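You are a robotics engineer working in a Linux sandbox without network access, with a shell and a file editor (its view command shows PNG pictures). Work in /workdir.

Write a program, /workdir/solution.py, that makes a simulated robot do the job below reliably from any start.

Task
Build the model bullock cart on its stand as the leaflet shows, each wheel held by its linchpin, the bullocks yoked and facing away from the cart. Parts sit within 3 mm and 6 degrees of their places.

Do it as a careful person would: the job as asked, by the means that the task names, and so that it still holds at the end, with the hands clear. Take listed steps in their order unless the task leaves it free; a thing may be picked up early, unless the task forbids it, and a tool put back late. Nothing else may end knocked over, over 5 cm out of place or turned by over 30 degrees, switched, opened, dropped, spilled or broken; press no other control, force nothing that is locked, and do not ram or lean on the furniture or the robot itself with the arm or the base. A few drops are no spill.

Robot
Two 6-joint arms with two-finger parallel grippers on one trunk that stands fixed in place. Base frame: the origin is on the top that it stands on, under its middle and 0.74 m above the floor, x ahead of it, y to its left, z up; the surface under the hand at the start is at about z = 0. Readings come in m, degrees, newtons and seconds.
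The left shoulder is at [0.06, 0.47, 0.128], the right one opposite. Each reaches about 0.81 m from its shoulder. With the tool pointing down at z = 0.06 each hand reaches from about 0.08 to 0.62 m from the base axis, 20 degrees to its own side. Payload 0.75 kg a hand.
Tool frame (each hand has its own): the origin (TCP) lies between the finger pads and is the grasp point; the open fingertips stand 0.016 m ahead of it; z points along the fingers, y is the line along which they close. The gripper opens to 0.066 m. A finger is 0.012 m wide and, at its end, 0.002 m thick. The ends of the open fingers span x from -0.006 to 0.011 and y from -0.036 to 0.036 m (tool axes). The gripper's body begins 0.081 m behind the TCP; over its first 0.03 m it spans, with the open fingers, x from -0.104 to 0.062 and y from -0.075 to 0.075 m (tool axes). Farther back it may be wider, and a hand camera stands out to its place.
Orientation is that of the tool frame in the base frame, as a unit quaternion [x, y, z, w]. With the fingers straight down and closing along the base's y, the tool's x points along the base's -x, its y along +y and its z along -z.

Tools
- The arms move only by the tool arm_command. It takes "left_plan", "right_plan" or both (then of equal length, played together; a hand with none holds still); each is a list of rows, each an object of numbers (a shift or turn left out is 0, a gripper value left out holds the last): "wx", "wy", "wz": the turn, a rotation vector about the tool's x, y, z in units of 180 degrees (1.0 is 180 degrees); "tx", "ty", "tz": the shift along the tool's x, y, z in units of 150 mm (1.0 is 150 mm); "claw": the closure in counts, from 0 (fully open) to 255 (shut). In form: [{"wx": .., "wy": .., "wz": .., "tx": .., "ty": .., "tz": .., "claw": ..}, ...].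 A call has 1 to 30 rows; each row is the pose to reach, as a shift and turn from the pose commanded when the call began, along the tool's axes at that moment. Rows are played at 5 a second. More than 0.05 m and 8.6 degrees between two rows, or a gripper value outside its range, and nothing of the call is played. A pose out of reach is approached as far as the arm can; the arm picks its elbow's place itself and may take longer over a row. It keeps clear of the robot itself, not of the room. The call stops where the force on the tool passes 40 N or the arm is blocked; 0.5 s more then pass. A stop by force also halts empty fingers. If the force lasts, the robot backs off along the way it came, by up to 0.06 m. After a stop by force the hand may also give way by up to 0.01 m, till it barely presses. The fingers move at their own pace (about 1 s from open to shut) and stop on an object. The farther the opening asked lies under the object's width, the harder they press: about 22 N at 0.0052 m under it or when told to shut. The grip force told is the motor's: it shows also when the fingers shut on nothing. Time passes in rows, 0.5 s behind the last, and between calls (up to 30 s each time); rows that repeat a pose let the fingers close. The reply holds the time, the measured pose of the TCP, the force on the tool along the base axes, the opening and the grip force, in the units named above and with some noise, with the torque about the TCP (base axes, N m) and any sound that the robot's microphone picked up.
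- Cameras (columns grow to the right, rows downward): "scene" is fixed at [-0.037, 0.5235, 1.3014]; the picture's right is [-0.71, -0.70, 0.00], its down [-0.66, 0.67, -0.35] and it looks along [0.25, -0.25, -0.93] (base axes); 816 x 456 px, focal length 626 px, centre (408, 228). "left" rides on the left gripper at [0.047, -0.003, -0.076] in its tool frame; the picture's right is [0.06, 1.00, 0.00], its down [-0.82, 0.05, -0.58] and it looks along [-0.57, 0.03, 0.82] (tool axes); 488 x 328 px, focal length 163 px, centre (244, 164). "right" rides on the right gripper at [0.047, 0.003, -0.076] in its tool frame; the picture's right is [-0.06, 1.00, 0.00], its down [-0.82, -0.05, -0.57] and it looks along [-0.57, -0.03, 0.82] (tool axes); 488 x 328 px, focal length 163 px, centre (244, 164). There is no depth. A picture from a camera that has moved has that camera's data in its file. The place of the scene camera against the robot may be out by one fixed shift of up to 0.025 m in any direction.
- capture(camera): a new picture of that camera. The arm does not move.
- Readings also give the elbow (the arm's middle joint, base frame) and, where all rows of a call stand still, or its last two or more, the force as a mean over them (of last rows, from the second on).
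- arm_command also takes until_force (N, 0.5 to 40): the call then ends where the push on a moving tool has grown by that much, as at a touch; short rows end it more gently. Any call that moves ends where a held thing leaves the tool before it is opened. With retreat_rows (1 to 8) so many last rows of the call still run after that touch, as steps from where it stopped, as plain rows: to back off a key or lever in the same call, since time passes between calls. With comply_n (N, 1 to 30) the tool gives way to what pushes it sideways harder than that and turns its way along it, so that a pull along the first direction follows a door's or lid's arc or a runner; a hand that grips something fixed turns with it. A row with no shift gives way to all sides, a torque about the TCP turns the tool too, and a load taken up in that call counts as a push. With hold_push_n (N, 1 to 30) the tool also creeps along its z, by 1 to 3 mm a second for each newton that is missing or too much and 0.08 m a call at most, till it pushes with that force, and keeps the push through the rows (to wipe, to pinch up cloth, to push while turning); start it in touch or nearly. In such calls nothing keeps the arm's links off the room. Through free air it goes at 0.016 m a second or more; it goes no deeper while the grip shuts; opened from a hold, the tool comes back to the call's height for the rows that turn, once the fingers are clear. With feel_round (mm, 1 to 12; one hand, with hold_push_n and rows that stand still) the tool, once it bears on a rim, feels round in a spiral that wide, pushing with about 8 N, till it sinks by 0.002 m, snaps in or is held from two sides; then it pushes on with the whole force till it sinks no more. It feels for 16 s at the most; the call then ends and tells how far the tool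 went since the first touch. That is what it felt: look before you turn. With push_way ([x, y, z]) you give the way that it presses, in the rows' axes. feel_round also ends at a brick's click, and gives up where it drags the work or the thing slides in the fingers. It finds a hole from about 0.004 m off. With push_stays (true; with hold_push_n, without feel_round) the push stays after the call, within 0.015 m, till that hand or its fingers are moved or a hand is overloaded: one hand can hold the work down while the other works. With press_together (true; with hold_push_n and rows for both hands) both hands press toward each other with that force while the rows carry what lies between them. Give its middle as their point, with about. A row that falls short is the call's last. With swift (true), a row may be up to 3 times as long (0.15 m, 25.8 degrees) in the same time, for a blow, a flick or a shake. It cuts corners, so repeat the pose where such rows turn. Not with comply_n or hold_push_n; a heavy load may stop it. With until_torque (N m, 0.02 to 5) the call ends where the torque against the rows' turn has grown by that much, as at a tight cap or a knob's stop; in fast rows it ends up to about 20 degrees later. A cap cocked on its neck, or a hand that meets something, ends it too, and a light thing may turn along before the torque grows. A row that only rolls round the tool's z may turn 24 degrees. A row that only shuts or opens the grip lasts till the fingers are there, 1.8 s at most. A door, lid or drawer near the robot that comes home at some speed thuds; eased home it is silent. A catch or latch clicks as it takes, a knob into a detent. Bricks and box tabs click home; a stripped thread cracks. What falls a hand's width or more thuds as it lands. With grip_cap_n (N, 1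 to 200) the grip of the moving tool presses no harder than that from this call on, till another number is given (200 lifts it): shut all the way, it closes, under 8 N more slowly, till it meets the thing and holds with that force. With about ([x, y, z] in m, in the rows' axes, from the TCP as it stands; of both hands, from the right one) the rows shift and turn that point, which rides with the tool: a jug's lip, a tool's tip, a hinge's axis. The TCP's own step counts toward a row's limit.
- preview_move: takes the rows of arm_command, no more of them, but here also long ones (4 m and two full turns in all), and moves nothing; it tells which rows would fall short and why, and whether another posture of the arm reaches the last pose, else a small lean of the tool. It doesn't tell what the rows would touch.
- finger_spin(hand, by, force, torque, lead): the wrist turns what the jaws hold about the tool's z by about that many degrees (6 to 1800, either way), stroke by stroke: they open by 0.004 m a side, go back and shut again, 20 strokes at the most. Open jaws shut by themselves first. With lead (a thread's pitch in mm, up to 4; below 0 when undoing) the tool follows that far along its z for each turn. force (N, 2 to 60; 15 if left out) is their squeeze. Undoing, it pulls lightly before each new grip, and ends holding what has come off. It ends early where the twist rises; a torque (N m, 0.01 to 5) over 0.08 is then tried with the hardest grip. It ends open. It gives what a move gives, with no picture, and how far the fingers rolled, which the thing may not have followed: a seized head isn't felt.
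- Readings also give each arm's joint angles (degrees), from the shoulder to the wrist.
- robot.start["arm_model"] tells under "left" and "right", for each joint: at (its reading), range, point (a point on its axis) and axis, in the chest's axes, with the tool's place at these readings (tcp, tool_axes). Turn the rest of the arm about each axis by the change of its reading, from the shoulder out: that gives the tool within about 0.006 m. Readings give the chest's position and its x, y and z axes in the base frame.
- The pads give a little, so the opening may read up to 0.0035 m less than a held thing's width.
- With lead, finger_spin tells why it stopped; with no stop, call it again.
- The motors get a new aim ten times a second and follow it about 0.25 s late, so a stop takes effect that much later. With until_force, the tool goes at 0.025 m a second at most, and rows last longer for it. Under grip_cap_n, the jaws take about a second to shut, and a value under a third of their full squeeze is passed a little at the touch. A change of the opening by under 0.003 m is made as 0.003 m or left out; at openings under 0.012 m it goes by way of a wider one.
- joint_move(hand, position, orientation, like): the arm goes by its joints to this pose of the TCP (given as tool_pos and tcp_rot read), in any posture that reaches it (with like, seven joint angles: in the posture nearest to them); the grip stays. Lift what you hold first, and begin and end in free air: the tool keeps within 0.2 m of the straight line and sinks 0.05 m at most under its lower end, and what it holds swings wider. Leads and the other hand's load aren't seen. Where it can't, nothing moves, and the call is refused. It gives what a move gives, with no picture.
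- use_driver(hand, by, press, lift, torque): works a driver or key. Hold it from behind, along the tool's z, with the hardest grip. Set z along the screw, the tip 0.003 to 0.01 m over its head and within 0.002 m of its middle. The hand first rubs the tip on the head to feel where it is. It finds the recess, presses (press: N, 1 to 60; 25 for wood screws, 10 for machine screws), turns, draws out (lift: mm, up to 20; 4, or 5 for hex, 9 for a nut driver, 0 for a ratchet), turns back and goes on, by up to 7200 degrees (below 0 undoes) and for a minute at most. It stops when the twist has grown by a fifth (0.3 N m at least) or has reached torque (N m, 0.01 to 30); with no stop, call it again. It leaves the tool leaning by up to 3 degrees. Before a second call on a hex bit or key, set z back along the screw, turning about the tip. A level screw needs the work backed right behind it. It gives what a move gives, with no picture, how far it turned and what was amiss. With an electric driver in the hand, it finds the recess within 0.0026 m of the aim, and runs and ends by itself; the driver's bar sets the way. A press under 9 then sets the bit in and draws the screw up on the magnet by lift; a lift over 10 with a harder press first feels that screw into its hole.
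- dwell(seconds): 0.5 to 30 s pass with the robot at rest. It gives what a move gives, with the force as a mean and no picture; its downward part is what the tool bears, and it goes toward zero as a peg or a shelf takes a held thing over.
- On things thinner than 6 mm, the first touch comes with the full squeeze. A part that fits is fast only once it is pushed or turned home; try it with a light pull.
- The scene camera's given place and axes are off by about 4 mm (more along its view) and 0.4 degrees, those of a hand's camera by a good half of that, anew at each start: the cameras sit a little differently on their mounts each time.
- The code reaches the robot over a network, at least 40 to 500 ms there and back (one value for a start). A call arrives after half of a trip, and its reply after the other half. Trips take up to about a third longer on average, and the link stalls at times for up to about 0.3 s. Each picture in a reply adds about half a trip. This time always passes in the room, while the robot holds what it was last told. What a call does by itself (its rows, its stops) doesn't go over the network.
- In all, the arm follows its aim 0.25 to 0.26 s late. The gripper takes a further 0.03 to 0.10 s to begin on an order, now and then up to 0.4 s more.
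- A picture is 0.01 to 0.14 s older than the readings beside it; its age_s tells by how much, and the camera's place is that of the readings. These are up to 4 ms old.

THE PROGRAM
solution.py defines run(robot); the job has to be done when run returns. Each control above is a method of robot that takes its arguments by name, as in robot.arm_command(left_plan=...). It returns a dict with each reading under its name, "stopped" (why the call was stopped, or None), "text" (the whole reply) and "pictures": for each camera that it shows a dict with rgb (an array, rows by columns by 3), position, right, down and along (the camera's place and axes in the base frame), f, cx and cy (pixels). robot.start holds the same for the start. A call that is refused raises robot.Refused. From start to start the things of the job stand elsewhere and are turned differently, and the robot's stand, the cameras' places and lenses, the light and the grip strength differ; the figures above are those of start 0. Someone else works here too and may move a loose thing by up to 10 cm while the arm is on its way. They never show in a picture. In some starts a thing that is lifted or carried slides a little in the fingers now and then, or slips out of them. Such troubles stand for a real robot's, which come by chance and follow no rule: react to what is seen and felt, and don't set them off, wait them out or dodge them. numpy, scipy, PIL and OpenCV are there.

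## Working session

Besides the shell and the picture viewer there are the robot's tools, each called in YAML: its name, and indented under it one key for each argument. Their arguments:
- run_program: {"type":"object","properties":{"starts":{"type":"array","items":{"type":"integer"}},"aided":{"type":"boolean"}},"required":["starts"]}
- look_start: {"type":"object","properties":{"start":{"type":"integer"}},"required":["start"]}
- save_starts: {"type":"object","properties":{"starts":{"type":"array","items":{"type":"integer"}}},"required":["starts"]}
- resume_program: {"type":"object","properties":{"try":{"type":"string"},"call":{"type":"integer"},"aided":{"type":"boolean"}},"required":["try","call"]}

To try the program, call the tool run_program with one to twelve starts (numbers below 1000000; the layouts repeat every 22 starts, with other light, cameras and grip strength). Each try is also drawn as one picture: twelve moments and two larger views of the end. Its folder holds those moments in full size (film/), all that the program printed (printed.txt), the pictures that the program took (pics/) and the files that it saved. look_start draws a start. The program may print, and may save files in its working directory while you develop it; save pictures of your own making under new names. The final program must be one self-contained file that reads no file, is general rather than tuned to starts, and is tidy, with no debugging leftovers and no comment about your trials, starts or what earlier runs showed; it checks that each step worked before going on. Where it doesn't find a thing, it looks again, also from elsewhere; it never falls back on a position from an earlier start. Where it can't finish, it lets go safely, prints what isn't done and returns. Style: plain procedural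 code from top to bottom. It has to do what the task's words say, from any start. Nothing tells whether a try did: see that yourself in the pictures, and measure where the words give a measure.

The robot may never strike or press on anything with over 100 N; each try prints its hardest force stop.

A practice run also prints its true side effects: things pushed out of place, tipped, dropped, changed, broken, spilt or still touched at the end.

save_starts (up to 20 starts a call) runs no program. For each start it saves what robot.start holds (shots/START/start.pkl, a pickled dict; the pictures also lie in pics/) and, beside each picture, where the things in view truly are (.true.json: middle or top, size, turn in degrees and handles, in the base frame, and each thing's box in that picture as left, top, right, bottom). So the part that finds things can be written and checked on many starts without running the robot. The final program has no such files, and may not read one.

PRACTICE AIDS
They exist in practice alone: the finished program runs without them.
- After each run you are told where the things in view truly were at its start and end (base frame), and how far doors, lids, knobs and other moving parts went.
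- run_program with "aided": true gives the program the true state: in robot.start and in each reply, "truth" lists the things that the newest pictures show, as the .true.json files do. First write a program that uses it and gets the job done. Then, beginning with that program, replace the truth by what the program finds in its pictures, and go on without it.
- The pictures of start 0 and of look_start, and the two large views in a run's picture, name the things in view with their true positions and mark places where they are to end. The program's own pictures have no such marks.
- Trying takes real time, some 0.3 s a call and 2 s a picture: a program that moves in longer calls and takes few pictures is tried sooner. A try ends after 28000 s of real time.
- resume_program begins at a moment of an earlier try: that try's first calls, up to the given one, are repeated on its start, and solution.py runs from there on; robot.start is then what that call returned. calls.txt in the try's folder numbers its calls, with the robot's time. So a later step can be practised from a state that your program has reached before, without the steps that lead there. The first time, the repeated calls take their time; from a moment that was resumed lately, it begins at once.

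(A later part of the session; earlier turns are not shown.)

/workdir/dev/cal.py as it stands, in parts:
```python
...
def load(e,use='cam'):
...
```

View /workdir/w/a.png

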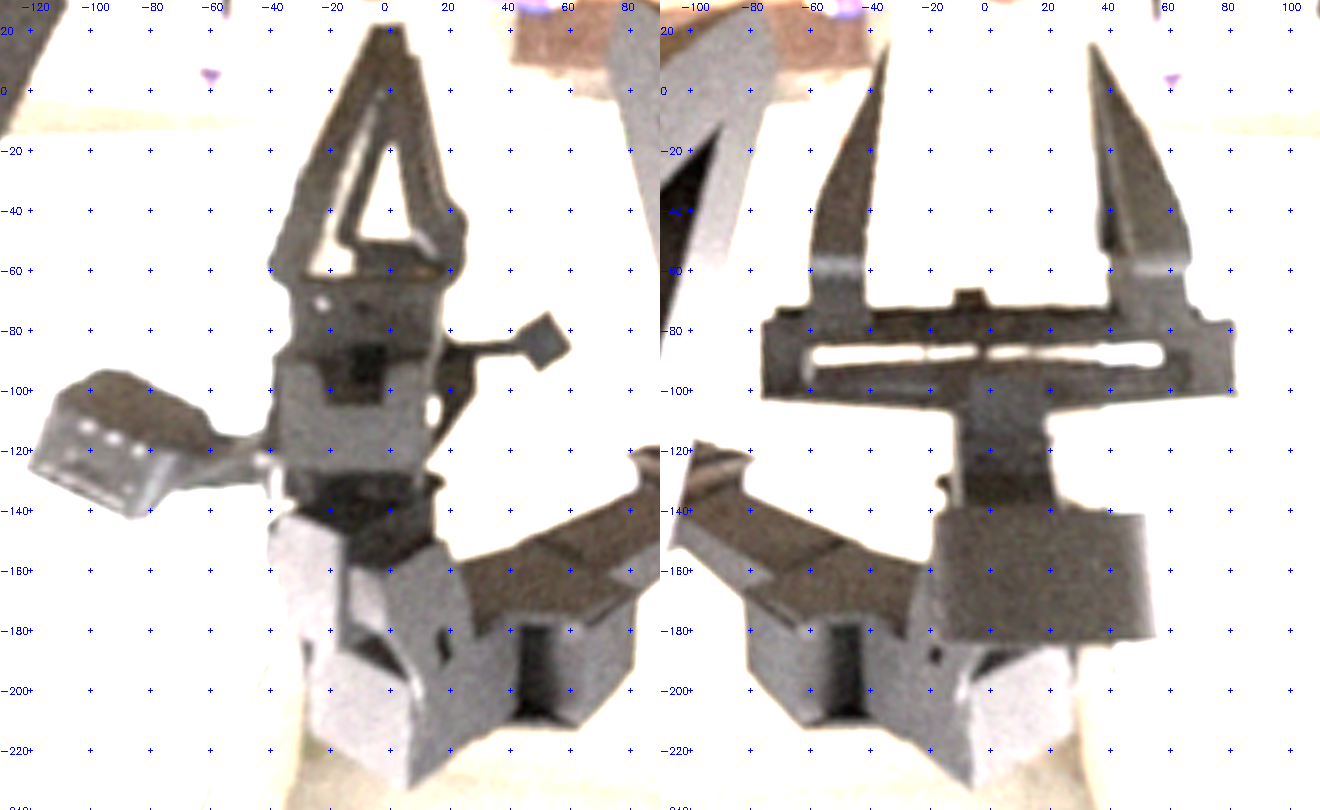

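View /workdir/w/b.png

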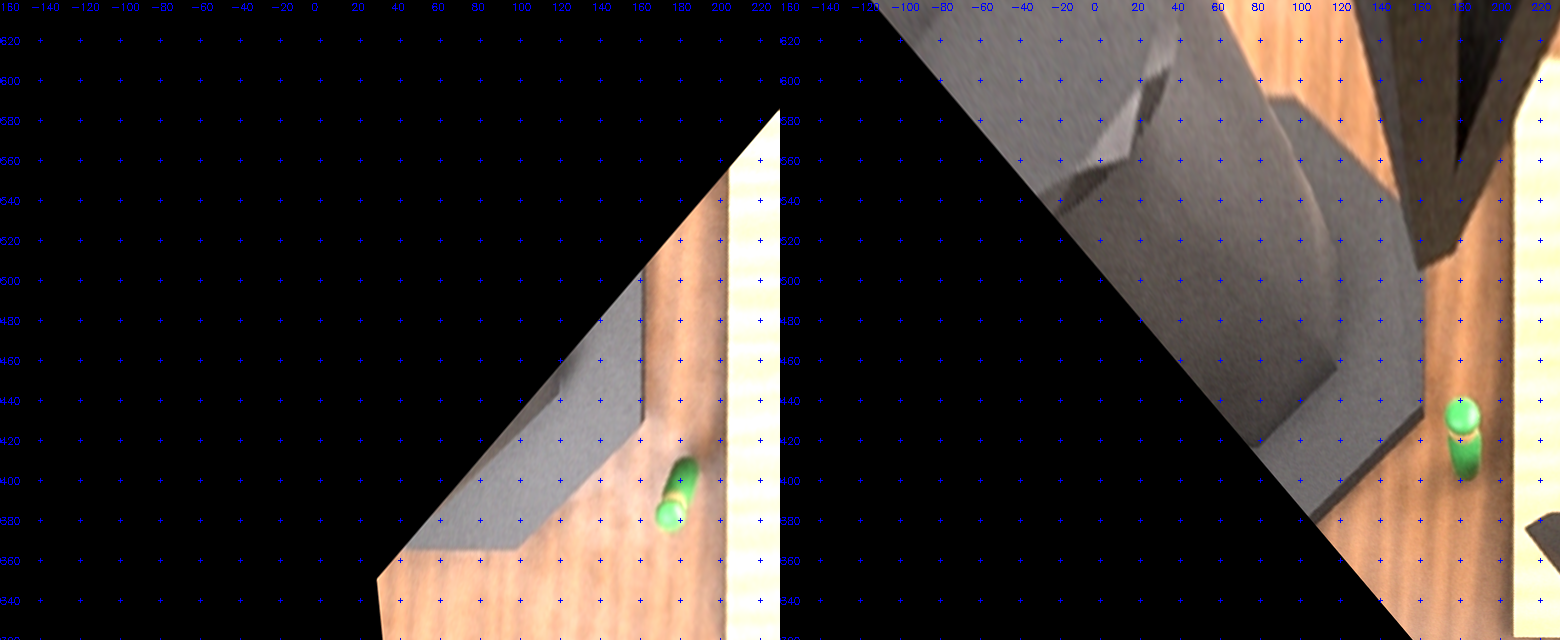

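```bash
cd /workdir
python3 - <<'E'
import json,glob,numpy as np
for i in range(22):
    T={}
    for c in('scene','left','right'):
        d=json.load(open(f'shots/{i}/pics/000_{c}.true.json')); d=d if isinstance(d,list) else d.get('things',d.get('truth'))
        for t in d: T.setdefault(t['name'],{})[tuple(t['centre'])]=t
    g=lambda n:' '.join(f"({t['centre'][0]*1e3:.0f},{t['centre'][1]*1e3:.0f}"+(f",{t['yaw']:.0f},t{t['tilt']})" if 'yaw' in t else ')') for t in T.get(n,{}).values())
    print(i,'L',g('cart leaflet'),'W',g('cart wheel board'),'B',g('cart body board'),'wl',g('white lead'),'cl',g('green cloth'),'pin',g('brass linchpin'),'doll',g('green peg doll'))
E
```

```text
0 L (607,179,-91,t0) W (345,450,-90,t0) B (347,-40,-91,t0) wl  cl (388,-278) pin (191,578,168,t90) (265,470,-90,t0) doll 
1 L (603,222,-92,t0) W (345,450,-90,t0) B (329,-57,-94,t0) wl  cl (388,-278) pin (215,528,-164,t1) (194,403,-180,t90) doll (219,594,-124,t0)
2 L (605,200,-90,t0) W  B (340,-72,-89,t0) wl  cl (388,-278) pin (209,560,-42,t90) (195,461,5,t90) doll (233,616,3,t0)
3 L (600,144,-91,t0) W (345,450,-90,t0) B (304,-68,-89,t0) wl  cl (388,-278) pin  doll (398,641,108,t0)
4 L (607,204,-91,t0) W  B (338,-63,-88,t0) wl  cl (388,-278) pin (292,599,34,t90) (191,495,173,t90) doll (194,544,98,t0)
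5 L (601,113,-90,t0) W (345,400,-90,t0) B (287,-108,-79,t0) wl  cl (388,-328) pin (247,537,-101,t90) (174,415,142,t90) doll (390,543,131,t0)
6 L (605,150,-90,t0) W  B (324,-115,-88,t0) wl  cl (388,-328) pin (215,569,-89,t90) (195,435,-10,t90) doll (266,593,29,t0)
7 L (601,168,-89,t0) W (345,450,-90,t0) B (336,-62,-86,t0) wl  cl (388,-278) pin (190,601,-143,t90) (265,470,-90,t0) doll (295,631,-43,t0)
8 L (603,141,-90,t0) W (339,447,-89,t0) B (326,-52,-84,t0) wl  cl (388,-278) pin (310,524,-15,t2) (258,465,-89,t0) doll (382,611,-102,t0)
9 L (606,206,-89,t0) W  B (306,-61,-93,t0) wl  cl (388,-278) pin (185,470,-142,t90) doll (265,400,-90,t0)
10 L (613,182,-90,t0) W (345,450,-90,t0) B (352,-67,-90,t0) wl  cl (388,-278) pin (173,568,2,t90) (192,439,0,t90) doll (265,400,-90,t0)
11 L (605,200,-90,t0) W  B (342,-74,-87,t0) wl  cl (388,-278) pin (194,584,-178,t90) (191,428,-141,t90) doll (265,400,-90,t0)
12 L (610,75,-91,t0) W  B (297,-162,-89,t0) wl  cl (388,-378) pin (187,400,-125,t90) (144,342,-82,t90) doll (272,542,153,t0)
13 L (605,150,-90,t0) W (345,400,-90,t0) B (346,-102,-90,t0) wl  cl (388,-328) pin (194,487,-171,t90) (186,348,-1,t90) doll (299,586,-120,t0)
14 L (610,190,-90,t0) W (334,445,-89,t0) B (332,-43,-88,t0) wl  cl (388,-278) pin (236,608,-137,t90) (217,465,97,t0) doll (254,395,-89,t0)
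15 L (605,100,-90,t0) W  B (307,-165,-90,t0) wl  cl (388,-378) pin (271,428,-90,t0) (184,348,-37,t90) doll (369,519,110,t0)
16 L (605,100,-90,t0) W (345,350,-90,t0) B (343,-160,-94,t0) wl  cl (388,-378) pin (265,430,-90,t0) (176,335,-57,t90) doll (265,300,-90,t0)
17 L (603,252,-89,t0) W (309,444,-94,t0) B (332,-35,-93,t0) wl  cl (388,-278) pin (206,532,-178,t0) (245,397,134,t90) doll (363,650,-80,t0)
18 L (603,213,-91,t0) W (345,450,-90,t0) B (326,-70,-93,t0) wl  cl (388,-278) pin (219,604,-91,t90) (204,505,90,t90) doll (265,400,-90,t0)
19 L (600,165,-90,t0) W  B (319,-65,-82,t0) wl  cl (388,-278) pin (235,595,81,t90) (186,409,177,t90) doll (194,527,45,t0)
20 L (597,261,-90,t0) W  B (310,-76,-90,t0) wl  cl (388,-278) pin (191,606,-143,t90) (183,457,-155,t90) doll (265,400,-90,t0)
21 L (605,209,-90,t0) W  B (309,-74,-92,t0) wl  cl (388,-278) pin (221,520,51,t0) (193,476,-12,t90) doll (251,627,-111,t0)
```

```bash
cd /workdir; ls; ls src dev w runs; wc -l src/* dev/*
```

```text
dev
pics
runs
shots
solution.py
src
start0
w
dev:
__pycache__
ba.py
ba2.py
c1.py
c2.py
c3.py
c4.py
c5.py
c6.py
cal.py
drv.py
kin.py
lib.py
models.py
par.py
rect.py
t1.py
t2.py
t3.py
t4.py
t5.py
vis.py

runs:
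003_start10
004_start0
005_start0
005_start12
006_start0
007_start0
007_start5
008_start0

src:
p1_geometry.py
p3_edges.py
p4_filter.py

w:
M0.pkl
M1.pkl
a.png
a1.png
a2.png
a3.png
a_left.png
a_right.png
b.png
ba8.pkl
ba8b.pkl
ba8c.pkl
cal8.pkl
grid.py
kin0.pkl
kin12.pkl
l.py
mask.png
mont.py
par.pkl
s0_left.png
s0_right.png
s0_scene.png
tab.py
tri.py
    185 src/p1_geometry.py
    197 src/p3_edges.py
    127 src/p4_filter.py
      0 dev/__pycache__
     25 dev/ba.py
     80 dev/ba2.py
      9 dev/c1.py
      6 dev/c2.py
     14 dev/c3.py
     18 dev/c4.py
     15 dev/c5.py
      8 dev/c6.py
     38 dev/cal.py
     71 dev/drv.py
     35 dev/kin.py
     32 dev/lib.py
     14 dev/models.py
     55 dev/par.py
     18 dev/rect.py
     21 dev/t1.py
     13 dev/t2.py
     25 dev/t3.py
     24 dev/t4.py
     14 dev/t5.py
    132 dev/vis.py
   1176 total
```

```bash
cd /workdir; cat src/p1_geometry.py; cat src/p3_edges.py
```

```text
import itertools
from types import SimpleNamespace as Record

import cv2
import numpy as np
from numpy.linalg import inv, norm
from scipy.spatial import cKDTree
from scipy.spatial.transform import Rotation

# ---------------------------------------------------------------- poses

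MM, DEG = 1e-3, np.pi / 180
X, Y, Z = np.eye(3)


def frame(place=(0, 0, 0), axes=np.eye(3)):
    pose = np.eye(4)
    pose[:3, :3], pose[:3, 3] = axes, place
    return pose


def turn(axis, angle):
    return frame(axes=cv2.Rodrigues(np.asarray(axis, float) * angle)[0])


def from_twist(twist):
    return frame(twist[:3], cv2.Rodrigues(np.array(twist[3:], float))[0])


def to_twist(pose):
    return np.r_[pose[:3, 3], Rotation.from_matrix(pose[:3, :3]).as_rotvec()]


def adjoint(pose):
    """Carries a twist from the pose's own axes into its parent's."""
    out = np.kron(np.eye(2), pose[:3, :3])
    out[:3, 3:] = np.cross(pose[:3, 3], pose[:3, :3].T).T
    return out


def apply(pose, points):
    return np.asarray(points) @ pose[:3, :3].T + pose[:3, 3]


def unit(vector):
    return vector / (norm(vector, axis=-1, keepdims=True) + 1e-12)


def spread(mm, degrees):
    """The covariance of a twist with these standard deviations."""
    return np.diag(np.r_[np.broadcast_to(mm, 3) * MM, np.broadcast_to(degrees, 3) * DEG] ** 2)


# ---------------------------------------------------------------- arm kinematics

SHOULDER = {"left": np.array([0.06, 0.47, 0.128]), "right": np.array([0.06, -0.47, 0.128])}
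UPPER_ARM, FOREARM, HAND_LENGTH = np.array([0.06, 0, 0.3]), 0.3, 0.1997
FLANGE = turn(Y, np.pi / 2)[:3, :3]


def linkage(side, q):
    """The tool's pose, and a point on and the direction of each joint's axis."""
    axes, directions = np.eye(3), []
    points = [SHOULDER[side]]
    links = (0 * X, UPPER_ARM, FOREARM * X, 0 * X, 0 * X, HAND_LENGTH * X)
    for angle, axis, link in zip(q, (Z, Y, Y, X, Y, X), links):
        directions.append(axes @ axis)
        axes = axes @ cv2.Rodrigues(axis * angle)[0]
        points.append(points[-1] + axes @ link)
    return frame(points[-1], axes @ FLANGE), np.array(points[:-1]), np.array(directions)


def tool_at(side, q):
    return linkage(side, q)[0]


def jacobian(side, q):
    """The tool's twist, in its own axes, for a turn of each joint."""
    tool, points, directions = linkage(side, q)
    axes = tool[:3, :3]
    return np.hstack([np.cross(directions, tool[:3, 3] - points) @ axes, directions @ axes]).T


def joints_at(side, tool):
    """Elbow-up joint angles for one tool pose or an array of them."""
    tx, ty, tz, place = (tool[..., :3, k] for k in range(4))
    wrist = place - HAND_LENGTH * tz - SHOULDER[side]
    far, upper = norm(wrist, axis=-1), norm(UPPER_ARM)
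    rise = np.arcsin(wrist[..., 2] / far)
    at_shoulder = np.arccos(np.clip((upper**2 + far**2 - FOREARM**2) / (2 * upper * far), -1, 1))
    at_wrist = np.arccos(np.clip((FOREARM**2 + far**2 - upper**2) / (2 * FOREARM * far), -1, 1))
    waist, pitch = np.arctan2(wrist[..., 1], wrist[..., 0]), at_wrist - rise
    shoulder = np.arctan2(UPPER_ARM[2], UPPER_ARM[0]) - rise - at_shoulder
    along = np.stack([np.cos(waist) * np.cos(pitch), np.sin(waist) * np.cos(pitch), -np.sin(pitch)], -1)
    across = np.stack([-np.sin(waist), np.cos(waist), 0 * waist], -1)
    roll = np.arctan2((across * tz).sum(-1), (np.cross(across, along) * tz).sum(-1))
    bend = np.arccos(np.clip((along * tz).sum(-1), -1, 1))
    spin = np.arctan2((along * ty).sum(-1), -(along * tx).sum(-1))
    return np.stack([waist, shoulder, pitch - shoulder, roll, bend, spin], -1)


# ---------------------------------------------------------------- convex solids
# A solid is given, in millimetres, as a stack of rings with equally many corners.


def box(x0, x1, y0, y1, z0, z1):
    return np.array([[(x0, y0, z), (x1, y0, z), (x1, y1, z), (x0, y1, z)] for z in (z0, z1)], float)


def lathe(outline, at=(0, 0, 0), axis=2, corners=20):
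    """A round solid from (radius, height) pairs."""
    a = np.arange(corners) * 2 * np.pi / corners
    rings = np.array([np.c_[r * np.cos(a), r * np.sin(a), np.full(corners, h)] for r, h in outline])
    return np.roll(rings, axis + 1, -1) + at


def egg(at, radii, pitch=0):
    a = np.linspace(0.2, np.pi - 0.2, 8)
    ball = lathe(zip(np.sin(a), -np.cos(a)), axis=0, corners=14)
    return apply(turn(Y, pitch * DEG), ball * radii) + at


def rod(start, end, start_radius, end_radius):
    way = np.subtract(end, start)
    axes = Rotation.align_vectors([way], [Z])[0].as_matrix()
    return apply(frame(start, axes), lathe([(start_radius, 0), (end_radius, norm(way))], corners=8))


def convex(rings):
    """The planes of a solid, and its edges with the normals of the faces at either side."""
    here = np.asarray(rings, float) * MM
    beside = np.roll(here, -1, 1)
    count, corners = here.shape[:2]
    middle = here.mean((0, 1))
    normals = np.vstack([np.cross(beside[1:] - here[:-1], here[1:] - beside[:-1]).reshape(-1, 3),
                         np.cross(here, beside).sum(1)[[0, -1]]])
    on_face = np.vstack([(here[1:] + here[:-1] + beside[1:] + beside[:-1]).reshape(-1, 3) / 4,
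                         here.mean(1)[[0, -1]]])
    normals = unit(normals) * np.sign(((on_face - middle) * normals).sum(1))[:, None]
    sides = np.arange((count - 1) * corners).reshape(-1, corners)
    faces = np.vstack([np.full(corners, sides.size), sides, np.full(corners, sides.size + 1)])
    return Record(rings=here, normals=normals, offsets=(normals * on_face).sum(1),
                  middle=middle, radius=norm(here - middle, axis=2).max(),
                  starts=np.vstack([here.reshape(-1, 3), here[:-1].reshape(-1, 3)]),
                  ends=np.vstack([beside.reshape(-1, 3), here[1:].reshape(-1, 3)]),
                  face_a=normals[np.r_[faces[:-1].ravel(), sides.ravel()]],
                  face_b=normals[np.r_[faces[1:].ravel(), np.roll(sides, 1, 1).ravel()]])


def surface_points(rings, spacing):
    """Points that cover the surface of a solid."""
    ends = [np.broadcast_to(rings[k].mean(0), rings[:1].shape) for k in (0, -1)]
    grid = np.vstack([ends[0], rings, ends[1]])
    grid = np.hstack([grid, grid[:, :1]])
    for _ in range(2):
        steps = np.ceil(norm(np.diff(grid, axis=0), axis=2).max(1) / spacing).astype(int)
        strips = [np.linspace(a, b, n, endpoint=False) for a, b, n in zip(grid, grid[1:], steps)]
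        grid = np.vstack(strips + [grid[-1:]]).swapaxes(0, 1)
    points = grid.reshape(-1, 3)
    return points[np.unique(np.round(points / spacing * 1.3), axis=0, return_index=True)[1]]


SMOOTH, CREASE, HOLE = range(3)


def shape(*pieces):
    """A rigid shape from (paint, rings, holes...) pieces. One without paint only blocks the view."""
    solids, edges = [], []
    for paint, rings, *holes in pieces:
        solid = convex(rings)
        solid.paint, solid.holes = paint, [convex(hole) for hole in holes]
        solids.append(solid)
        for body in [solid] + solid.holes:
            sharp = (body.face_a * body.face_b).sum(1) < 0.6
            kind = np.where(sharp, CREASE if body is solid else HOLE, SMOOTH)
            used = (sharp | (body is solid)) & bool(paint)
            columns = body.starts, body.ends, body.face_a, body.face_b, kind, np.full(len(kind), paint)
            edges.append([column[used] for column in columns])
    starts, ends, face_a, face_b, kind, paint = map(np.concatenate, zip(*edges))
    middles, radii = np.array([s.middle for s in solids]), np.array([s.radius for s in solids])
    corners = np.vstack([s.rings.reshape(-1, 3) for s in solids])
    middle = (corners.min(0) + corners.max(0)) / 2
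    return Record(solids=solids, middles=middles, radii=radii, corners=corners, middle=middle,
                  radius=norm(corners - middle, axis=1).max(), starts=starts, ends=ends,
                  face_a=face_a, face_b=face_b, kind=kind, paint=paint)


# ---------------------------------------------------------------- fitting a shape to a picture
# In this part a "pose" is that of a shape in the camera's frame.

# Hue (degrees), saturation and brightness between which a pixel shows a paint.
PAINTS = {
    "red": ((-14, 9), (0.5, 2), (0.12, 2)),
    "orange": ((8, 31), (0.55, 2), (0.3, 2)),
    "brass": ((24, 52), (0.6, 2), (0.2, 2)),
    "yellow": ((43, 68), (0.42, 2), (0.25, 2)),
    "green": ((95, 165), (0.28, 2), (0.06, 2)),
    "blue": ((205, 250), (0.3, 2), (0.1, 2)),
    "pink": ((-45, -12), (0.3, 2), (0.2, 2)),
    "pine": ((31, 60), (0.12, 0.56), (0.35, 2)),
    "white": ((-999, 999), (-1, 0.2), (0.4, 2)),
    "grey": ((-999, 999), (-1, 0.17), (0.2, 0.92)),
    "black": ((-999, 999), (-1, 0.45), (-1, 0.4)),
}


def likeness(picture, paint):
    """For each pixel, how well its colour suits the paint, from 0 to 1."""
    if paint not in picture.paints:
        hue, saturation, value = cv2.split(cv2.cvtColor(picture.rgb / 255, cv2.COLOR_RGB2HSV))
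        like = np.ones_like(hue)
        for level, (low, high), soft in zip(((hue + 80) % 360 - 80, saturation, value),
                                            PAINTS.get(paint, ()), (5, 0.1, 0.1)):
            like *= np.clip(0.5 + np.minimum(level - low, high - level) / soft, 0, 1)
        picture.paints[paint] = like
    return picture.paints[paint]


def pixels(picture, points):
    return points[..., :2] / np.maximum(points[..., 2:], 1e-3) * picture.f + picture.centre


def in_frame(picture, uv, border=3):
    return ((uv > border) & (uv < np.array(picture.rgb.shape[1::-1]) - border)).all(-1)


def read_at(image, uv):
    return cv2.remap(image, uv.astype(np.float32), None, cv2.INTER_LINEAR, borderMode=cv2.BORDER_REPLICATE)


def crossing(solid, eye, rays, grown):
    """Where rays enter and leave a solid, as fractions of their length."""
    slope = rays @ solid.normals.T + 1e-13
    at = (solid.offsets + grown - solid.normals @ eye) / slope
    return np.where(slope < 0, at, -9).max(1), np.where(slope > 0, at, 9).min(1)


def hidden(form, pose, points, halo=0.0):
    """Which points lie behind a shape, or within an angle of its outline."""
    eye, rays = -pose[:3, 3] @ pose[:3, :3], points @ pose[:3, :3]
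    length, middles = norm(rays, axis=1), form.middles - eye
    distance, ahead = norm(middles, axis=1), unit(rays) @ middles.T
    grown = distance * halo if halo else np.full(len(distance), -0.15 * MM)
    nearest = np.clip(ahead, 0, length[:, None])
    close = distance**2 - 2 * nearest * ahead + nearest**2 < (form.radii + 2 * abs(grown)) ** 2
    behind = np.zeros(len(points), bool)
    for k in np.flatnonzero(close.any(0)):
        solid, i = form.solids[k], np.flatnonzero(close[:, k] & ~behind)
        enter, leave = crossing(solid, eye, rays[i], grown[k])
        leave = np.minimum(leave, 1 - (0.2 * MM + 3 * max(grown[k], 0)) / length[i])
        hit = (enter < leave) & (leave > 0)
        for hole in solid.holes:
            opens, closes = crossing(hole, eye, rays[i], abs(grown[k]) + 0.01 * MM)
            hit &= (opens > enter) | (closes < leave)
        behind[i[hit]] = True
    return behind


def outline(picture, form, pose, blockers, step=2.5):
    """Points, some pixels apart, along the edges of a shape that the camera sees."""
    to_eye = -pose[:3, 3] @ pose[:3, :3] - form.starts
    seen_a, seen_b = (to_eye * form.face_a).sum(1) > 0, (to_eye * form.face_b).sum(1) > 0
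    rim = (seen_a != seen_b) & (form.kind != HOLE)
    starts, ends = apply(pose, form.starts), apply(pose, form.ends)
    edge = np.flatnonzero((rim | (form.kind == HOLE) | (form.kind == CREASE) & seen_a)
                          & (np.maximum(starts[:, 2], ends[:, 2]) > 0.02))
    a, b = starts[edge], ends[edge]
    cut = a + (b - a) * ((0.02 - a[:, 2:]) / (b[:, 2:] - a[:, 2:] + 1e-12))
    a, b = np.where(a[:, 2:] < 0.02, cut, a), np.where(b[:, 2:] < 0.02, cut, b)
    run = pixels(picture, b) - pixels(picture, a)
    marks = np.r_[0, np.cumsum(norm(run, axis=1))]
    along = np.arange(step / 2, marks[-1], step)
    i = np.searchsorted(marks, along) - 1
    part = ((along - marks[i]) / (marks[i + 1] - marks[i]))[:, None]
    points = a[i] + (b - a)[i] * part * a[i, 2:] / (part * a[i, 2:] + (1 - part) * b[i, 2:])
    keep = np.flatnonzero(in_frame(picture, pixels(picture, points)))
    keep = keep[~hidden(form, pose, points[keep])]
    for other, where in blockers:
        keep = keep[~hidden(other, where, points[keep], 1.5 / picture.f)]
    points, edge, normal = points[keep], edge[i[keep]], unit(run[i[keep]])[:, ::-1] * (1, -1)
    slope = np.c_[normal, -(normal * points[:, :2]).sum(1) / points[:, 2]] * picture.f / points[:, 2:]
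    slope = slope @ pose[:3, :3]
    outward = np.where((slope * (form.face_a + form.face_b)[edge]).sum(1) < 0, -1, 1)[:, None]
    slope = np.c_[slope, np.cross(apply(inv(pose), points), slope)] * outward
    return Record(points=points, uv=pixels(picture, points), normal=normal * outward, slope=slope,
                  rim=rim[edge], paint=form.paint[edge], edge=edge)


def across(edges, offsets, aside=0.0):
    """Pixel positions on lines across the edges."""
    start = edges.uv + aside * edges.normal[:, ::-1] * (1, -1)
    return start[:, None] + np.asarray(offsets)[:, None] * edges.normal[:, None]


def painted(picture, edges, offsets):
    """How well the pixels across each edge suit that edge's paint."""
    uv = across(edges, offsets)
    like = np.zeros(uv.shape[:2])
    for paint in set(edges.paint):
        like[edges.paint == paint] = read_at(likeness(picture, paint), uv[edges.paint == paint])
    return like


def contrast(picture, edges, reach, step):
    """Offsets across the edges, and the colour change per pixel at each."""
    offsets, lag = np.arange(-reach - 1, reach + 1.01, step), round(1 / step)
    light = sum(read_at(picture.light, across(edges, offsets, aside)) for aside in (-1, 0, 1)) / 3
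    levels = 116 * (light.mean(1, keepdims=True) + 0.004) ** -0.55
    return (offsets[lag:] + offsets[:-lag]) / 2, norm((light[:, lag:] - light[:, :-lag]) * levels, axis=2)


def rough_fit(picture, form, pose, doubt, blockers):
    """The pose within the doubt whose edges lie best on the picture's, by a shrinking random search."""
    edges = outline(picture, form, pose, blockers, 2.5 if form.radius < 0.03 else 5)
    if len(edges.uv) < 8:
        return pose
    root = np.linalg.cholesky(doubt + 1e-14 * np.eye(6))
    slope = edges.slope @ root
    wide = min(np.percentile(norm(slope, axis=1), 90), 10)
    offsets, change = contrast(picture, edges, int(3 * wide) + 3, 1)
    merit = np.minimum(change / 14, 1) * (change >= 0.9 * cv2.dilate(change, np.ones((1, 3))))
    inside, outside = painted(picture, edges, offsets - 1.5), painted(picture, edges, offsets + 1.5)
    merit *= np.where(edges.rim[:, None], 0.45 + 0.4 * inside + 0.15 * inside * (1 - outside), 0.6)
    chance = np.random.default_rng(0)
    tries = chance.normal(size=(1200, 6)) * 1.2
    tries[0] = 0
    for blur in np.geomspace(max(wide / 2, 1.3), 0.9, 5):
        table = (merit[:, :, None] * np.exp(-0.5 * ((offsets[:, None] - offsets) / blur) ** 2)).max(1)
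        table[:, [0, -1]] = 0
        column = np.clip(np.rint(tries @ slope.T - offsets[0]).astype(int), 0, len(offsets) - 1)
        score = 80 * table[np.arange(len(table)), column].mean(1) - 0.5 * (tries**2).sum(1)
        best = tries[np.argsort(-score)[:20]]
        jitter = chance.normal(size=(800, 6)) * chance.uniform(0.1, 1, (800, 1)) * blur / max(wide, 1.5)
        tries = np.vstack([best, np.repeat(best, 40, 0) + jitter])
    return pose @ from_twist(root @ best[0])


def match_edges(picture, edges, reach):
    """For each edge point, how far off the picture's edge is and how far that can be trusted."""
    offsets, change = contrast(picture, edges, reach, 0.25)
    before, here, after = change[:, :-2], change[:, 1:-1], change[:, 2:]
    merit = ((here >= before) & (here > after)) * np.minimum(here, 25) ** 0.7
    merit *= np.exp(-((offsets[1:-1] / reach) ** 2))
    at = np.arange(len(merit)), merit.argmax(1)
    bend = np.minimum(before[at] - 2 * here[at] + after[at], -1e-6)
    trust = np.clip((here[at] - 3) / 9, 0, 1) * (merit[at] > 0)
    return offsets[1:-1][at[1]] + 0.125 * (before[at] - after[at]) / bend, trust


def crowded(edges):
    """Edge points with a second edge so close beside them that the two blur into one."""
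    i, j = cKDTree(edges.uv).query_pairs(3, output_type="ndarray").T
    apart = abs(((edges.uv[i] - edges.uv[j]) * edges.normal[i]).sum(1))
    twin = (abs((edges.normal[i] * edges.normal[j]).sum(1)) > 0.93) & (apart > 0.5) & (apart < 2.3)
    return np.isin(np.arange(len(edges.uv)), np.r_[i[twin], j[twin]])


def fine_fit(picture, form, pose, expected, doubt, blockers):
    """Least-squares fit of the edges: the pose, its normal equations and how well it is borne out."""
    prior = np.diag(np.full(7, 1 / 0.25**2))
    prior[:6, :6] = inv(doubt + 1e-14 * np.eye(6))
    for reach in (3.5, 2.2, 1.5):
        edges = outline(picture, form, pose, blockers, 1.5 if form.radius < 0.03 else 2.5)
        if len(edges.uv) < 12:
            return None
        error, trust = match_edges(picture, edges, reach)
        base = trust * np.where(crowded(edges), 0.3, 2)
        # The seventh unknown is how much fatter the outline looks than it is.
        slope, step = np.c_[edges.slope, edges.rim], np.zeros(7)
        pull = prior @ np.r_[to_twist(inv(expected) @ pose), 0]
        for scale in np.array([2, 1.4, 1, 1]) * reach / 3.2:
            weighted = slope.T * base / (1 + ((error - slope @ step) / scale) ** 2) ** 2
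            step = np.linalg.solve(weighted @ slope + prior, weighted @ error - pull)
        anchor, pose = pose, pose @ from_twist(step[:6])
    matrix, vector = weighted @ slope, weighted @ error
    share = matrix[:6, 6] / (matrix[6, 6] + prior[6, 6])
    edges.good = (trust > 0.25) & (abs(error - slope @ step) < 0.8)
    shown = edges.rim if edges.rim.any() else ~edges.rim
    return Record(pose=pose, anchor=anchor, edges=edges, count=int(edges.good.sum()),
                  matrix=matrix[:6, :6] - np.outer(share, matrix[6, :6]), vector=vector[:6] - share * vector[6],
                  support=edges.good[shown].mean(),
                  colour=painted(picture, edges, (-2.5, -1.5)).max(1)[shown].mean())
```

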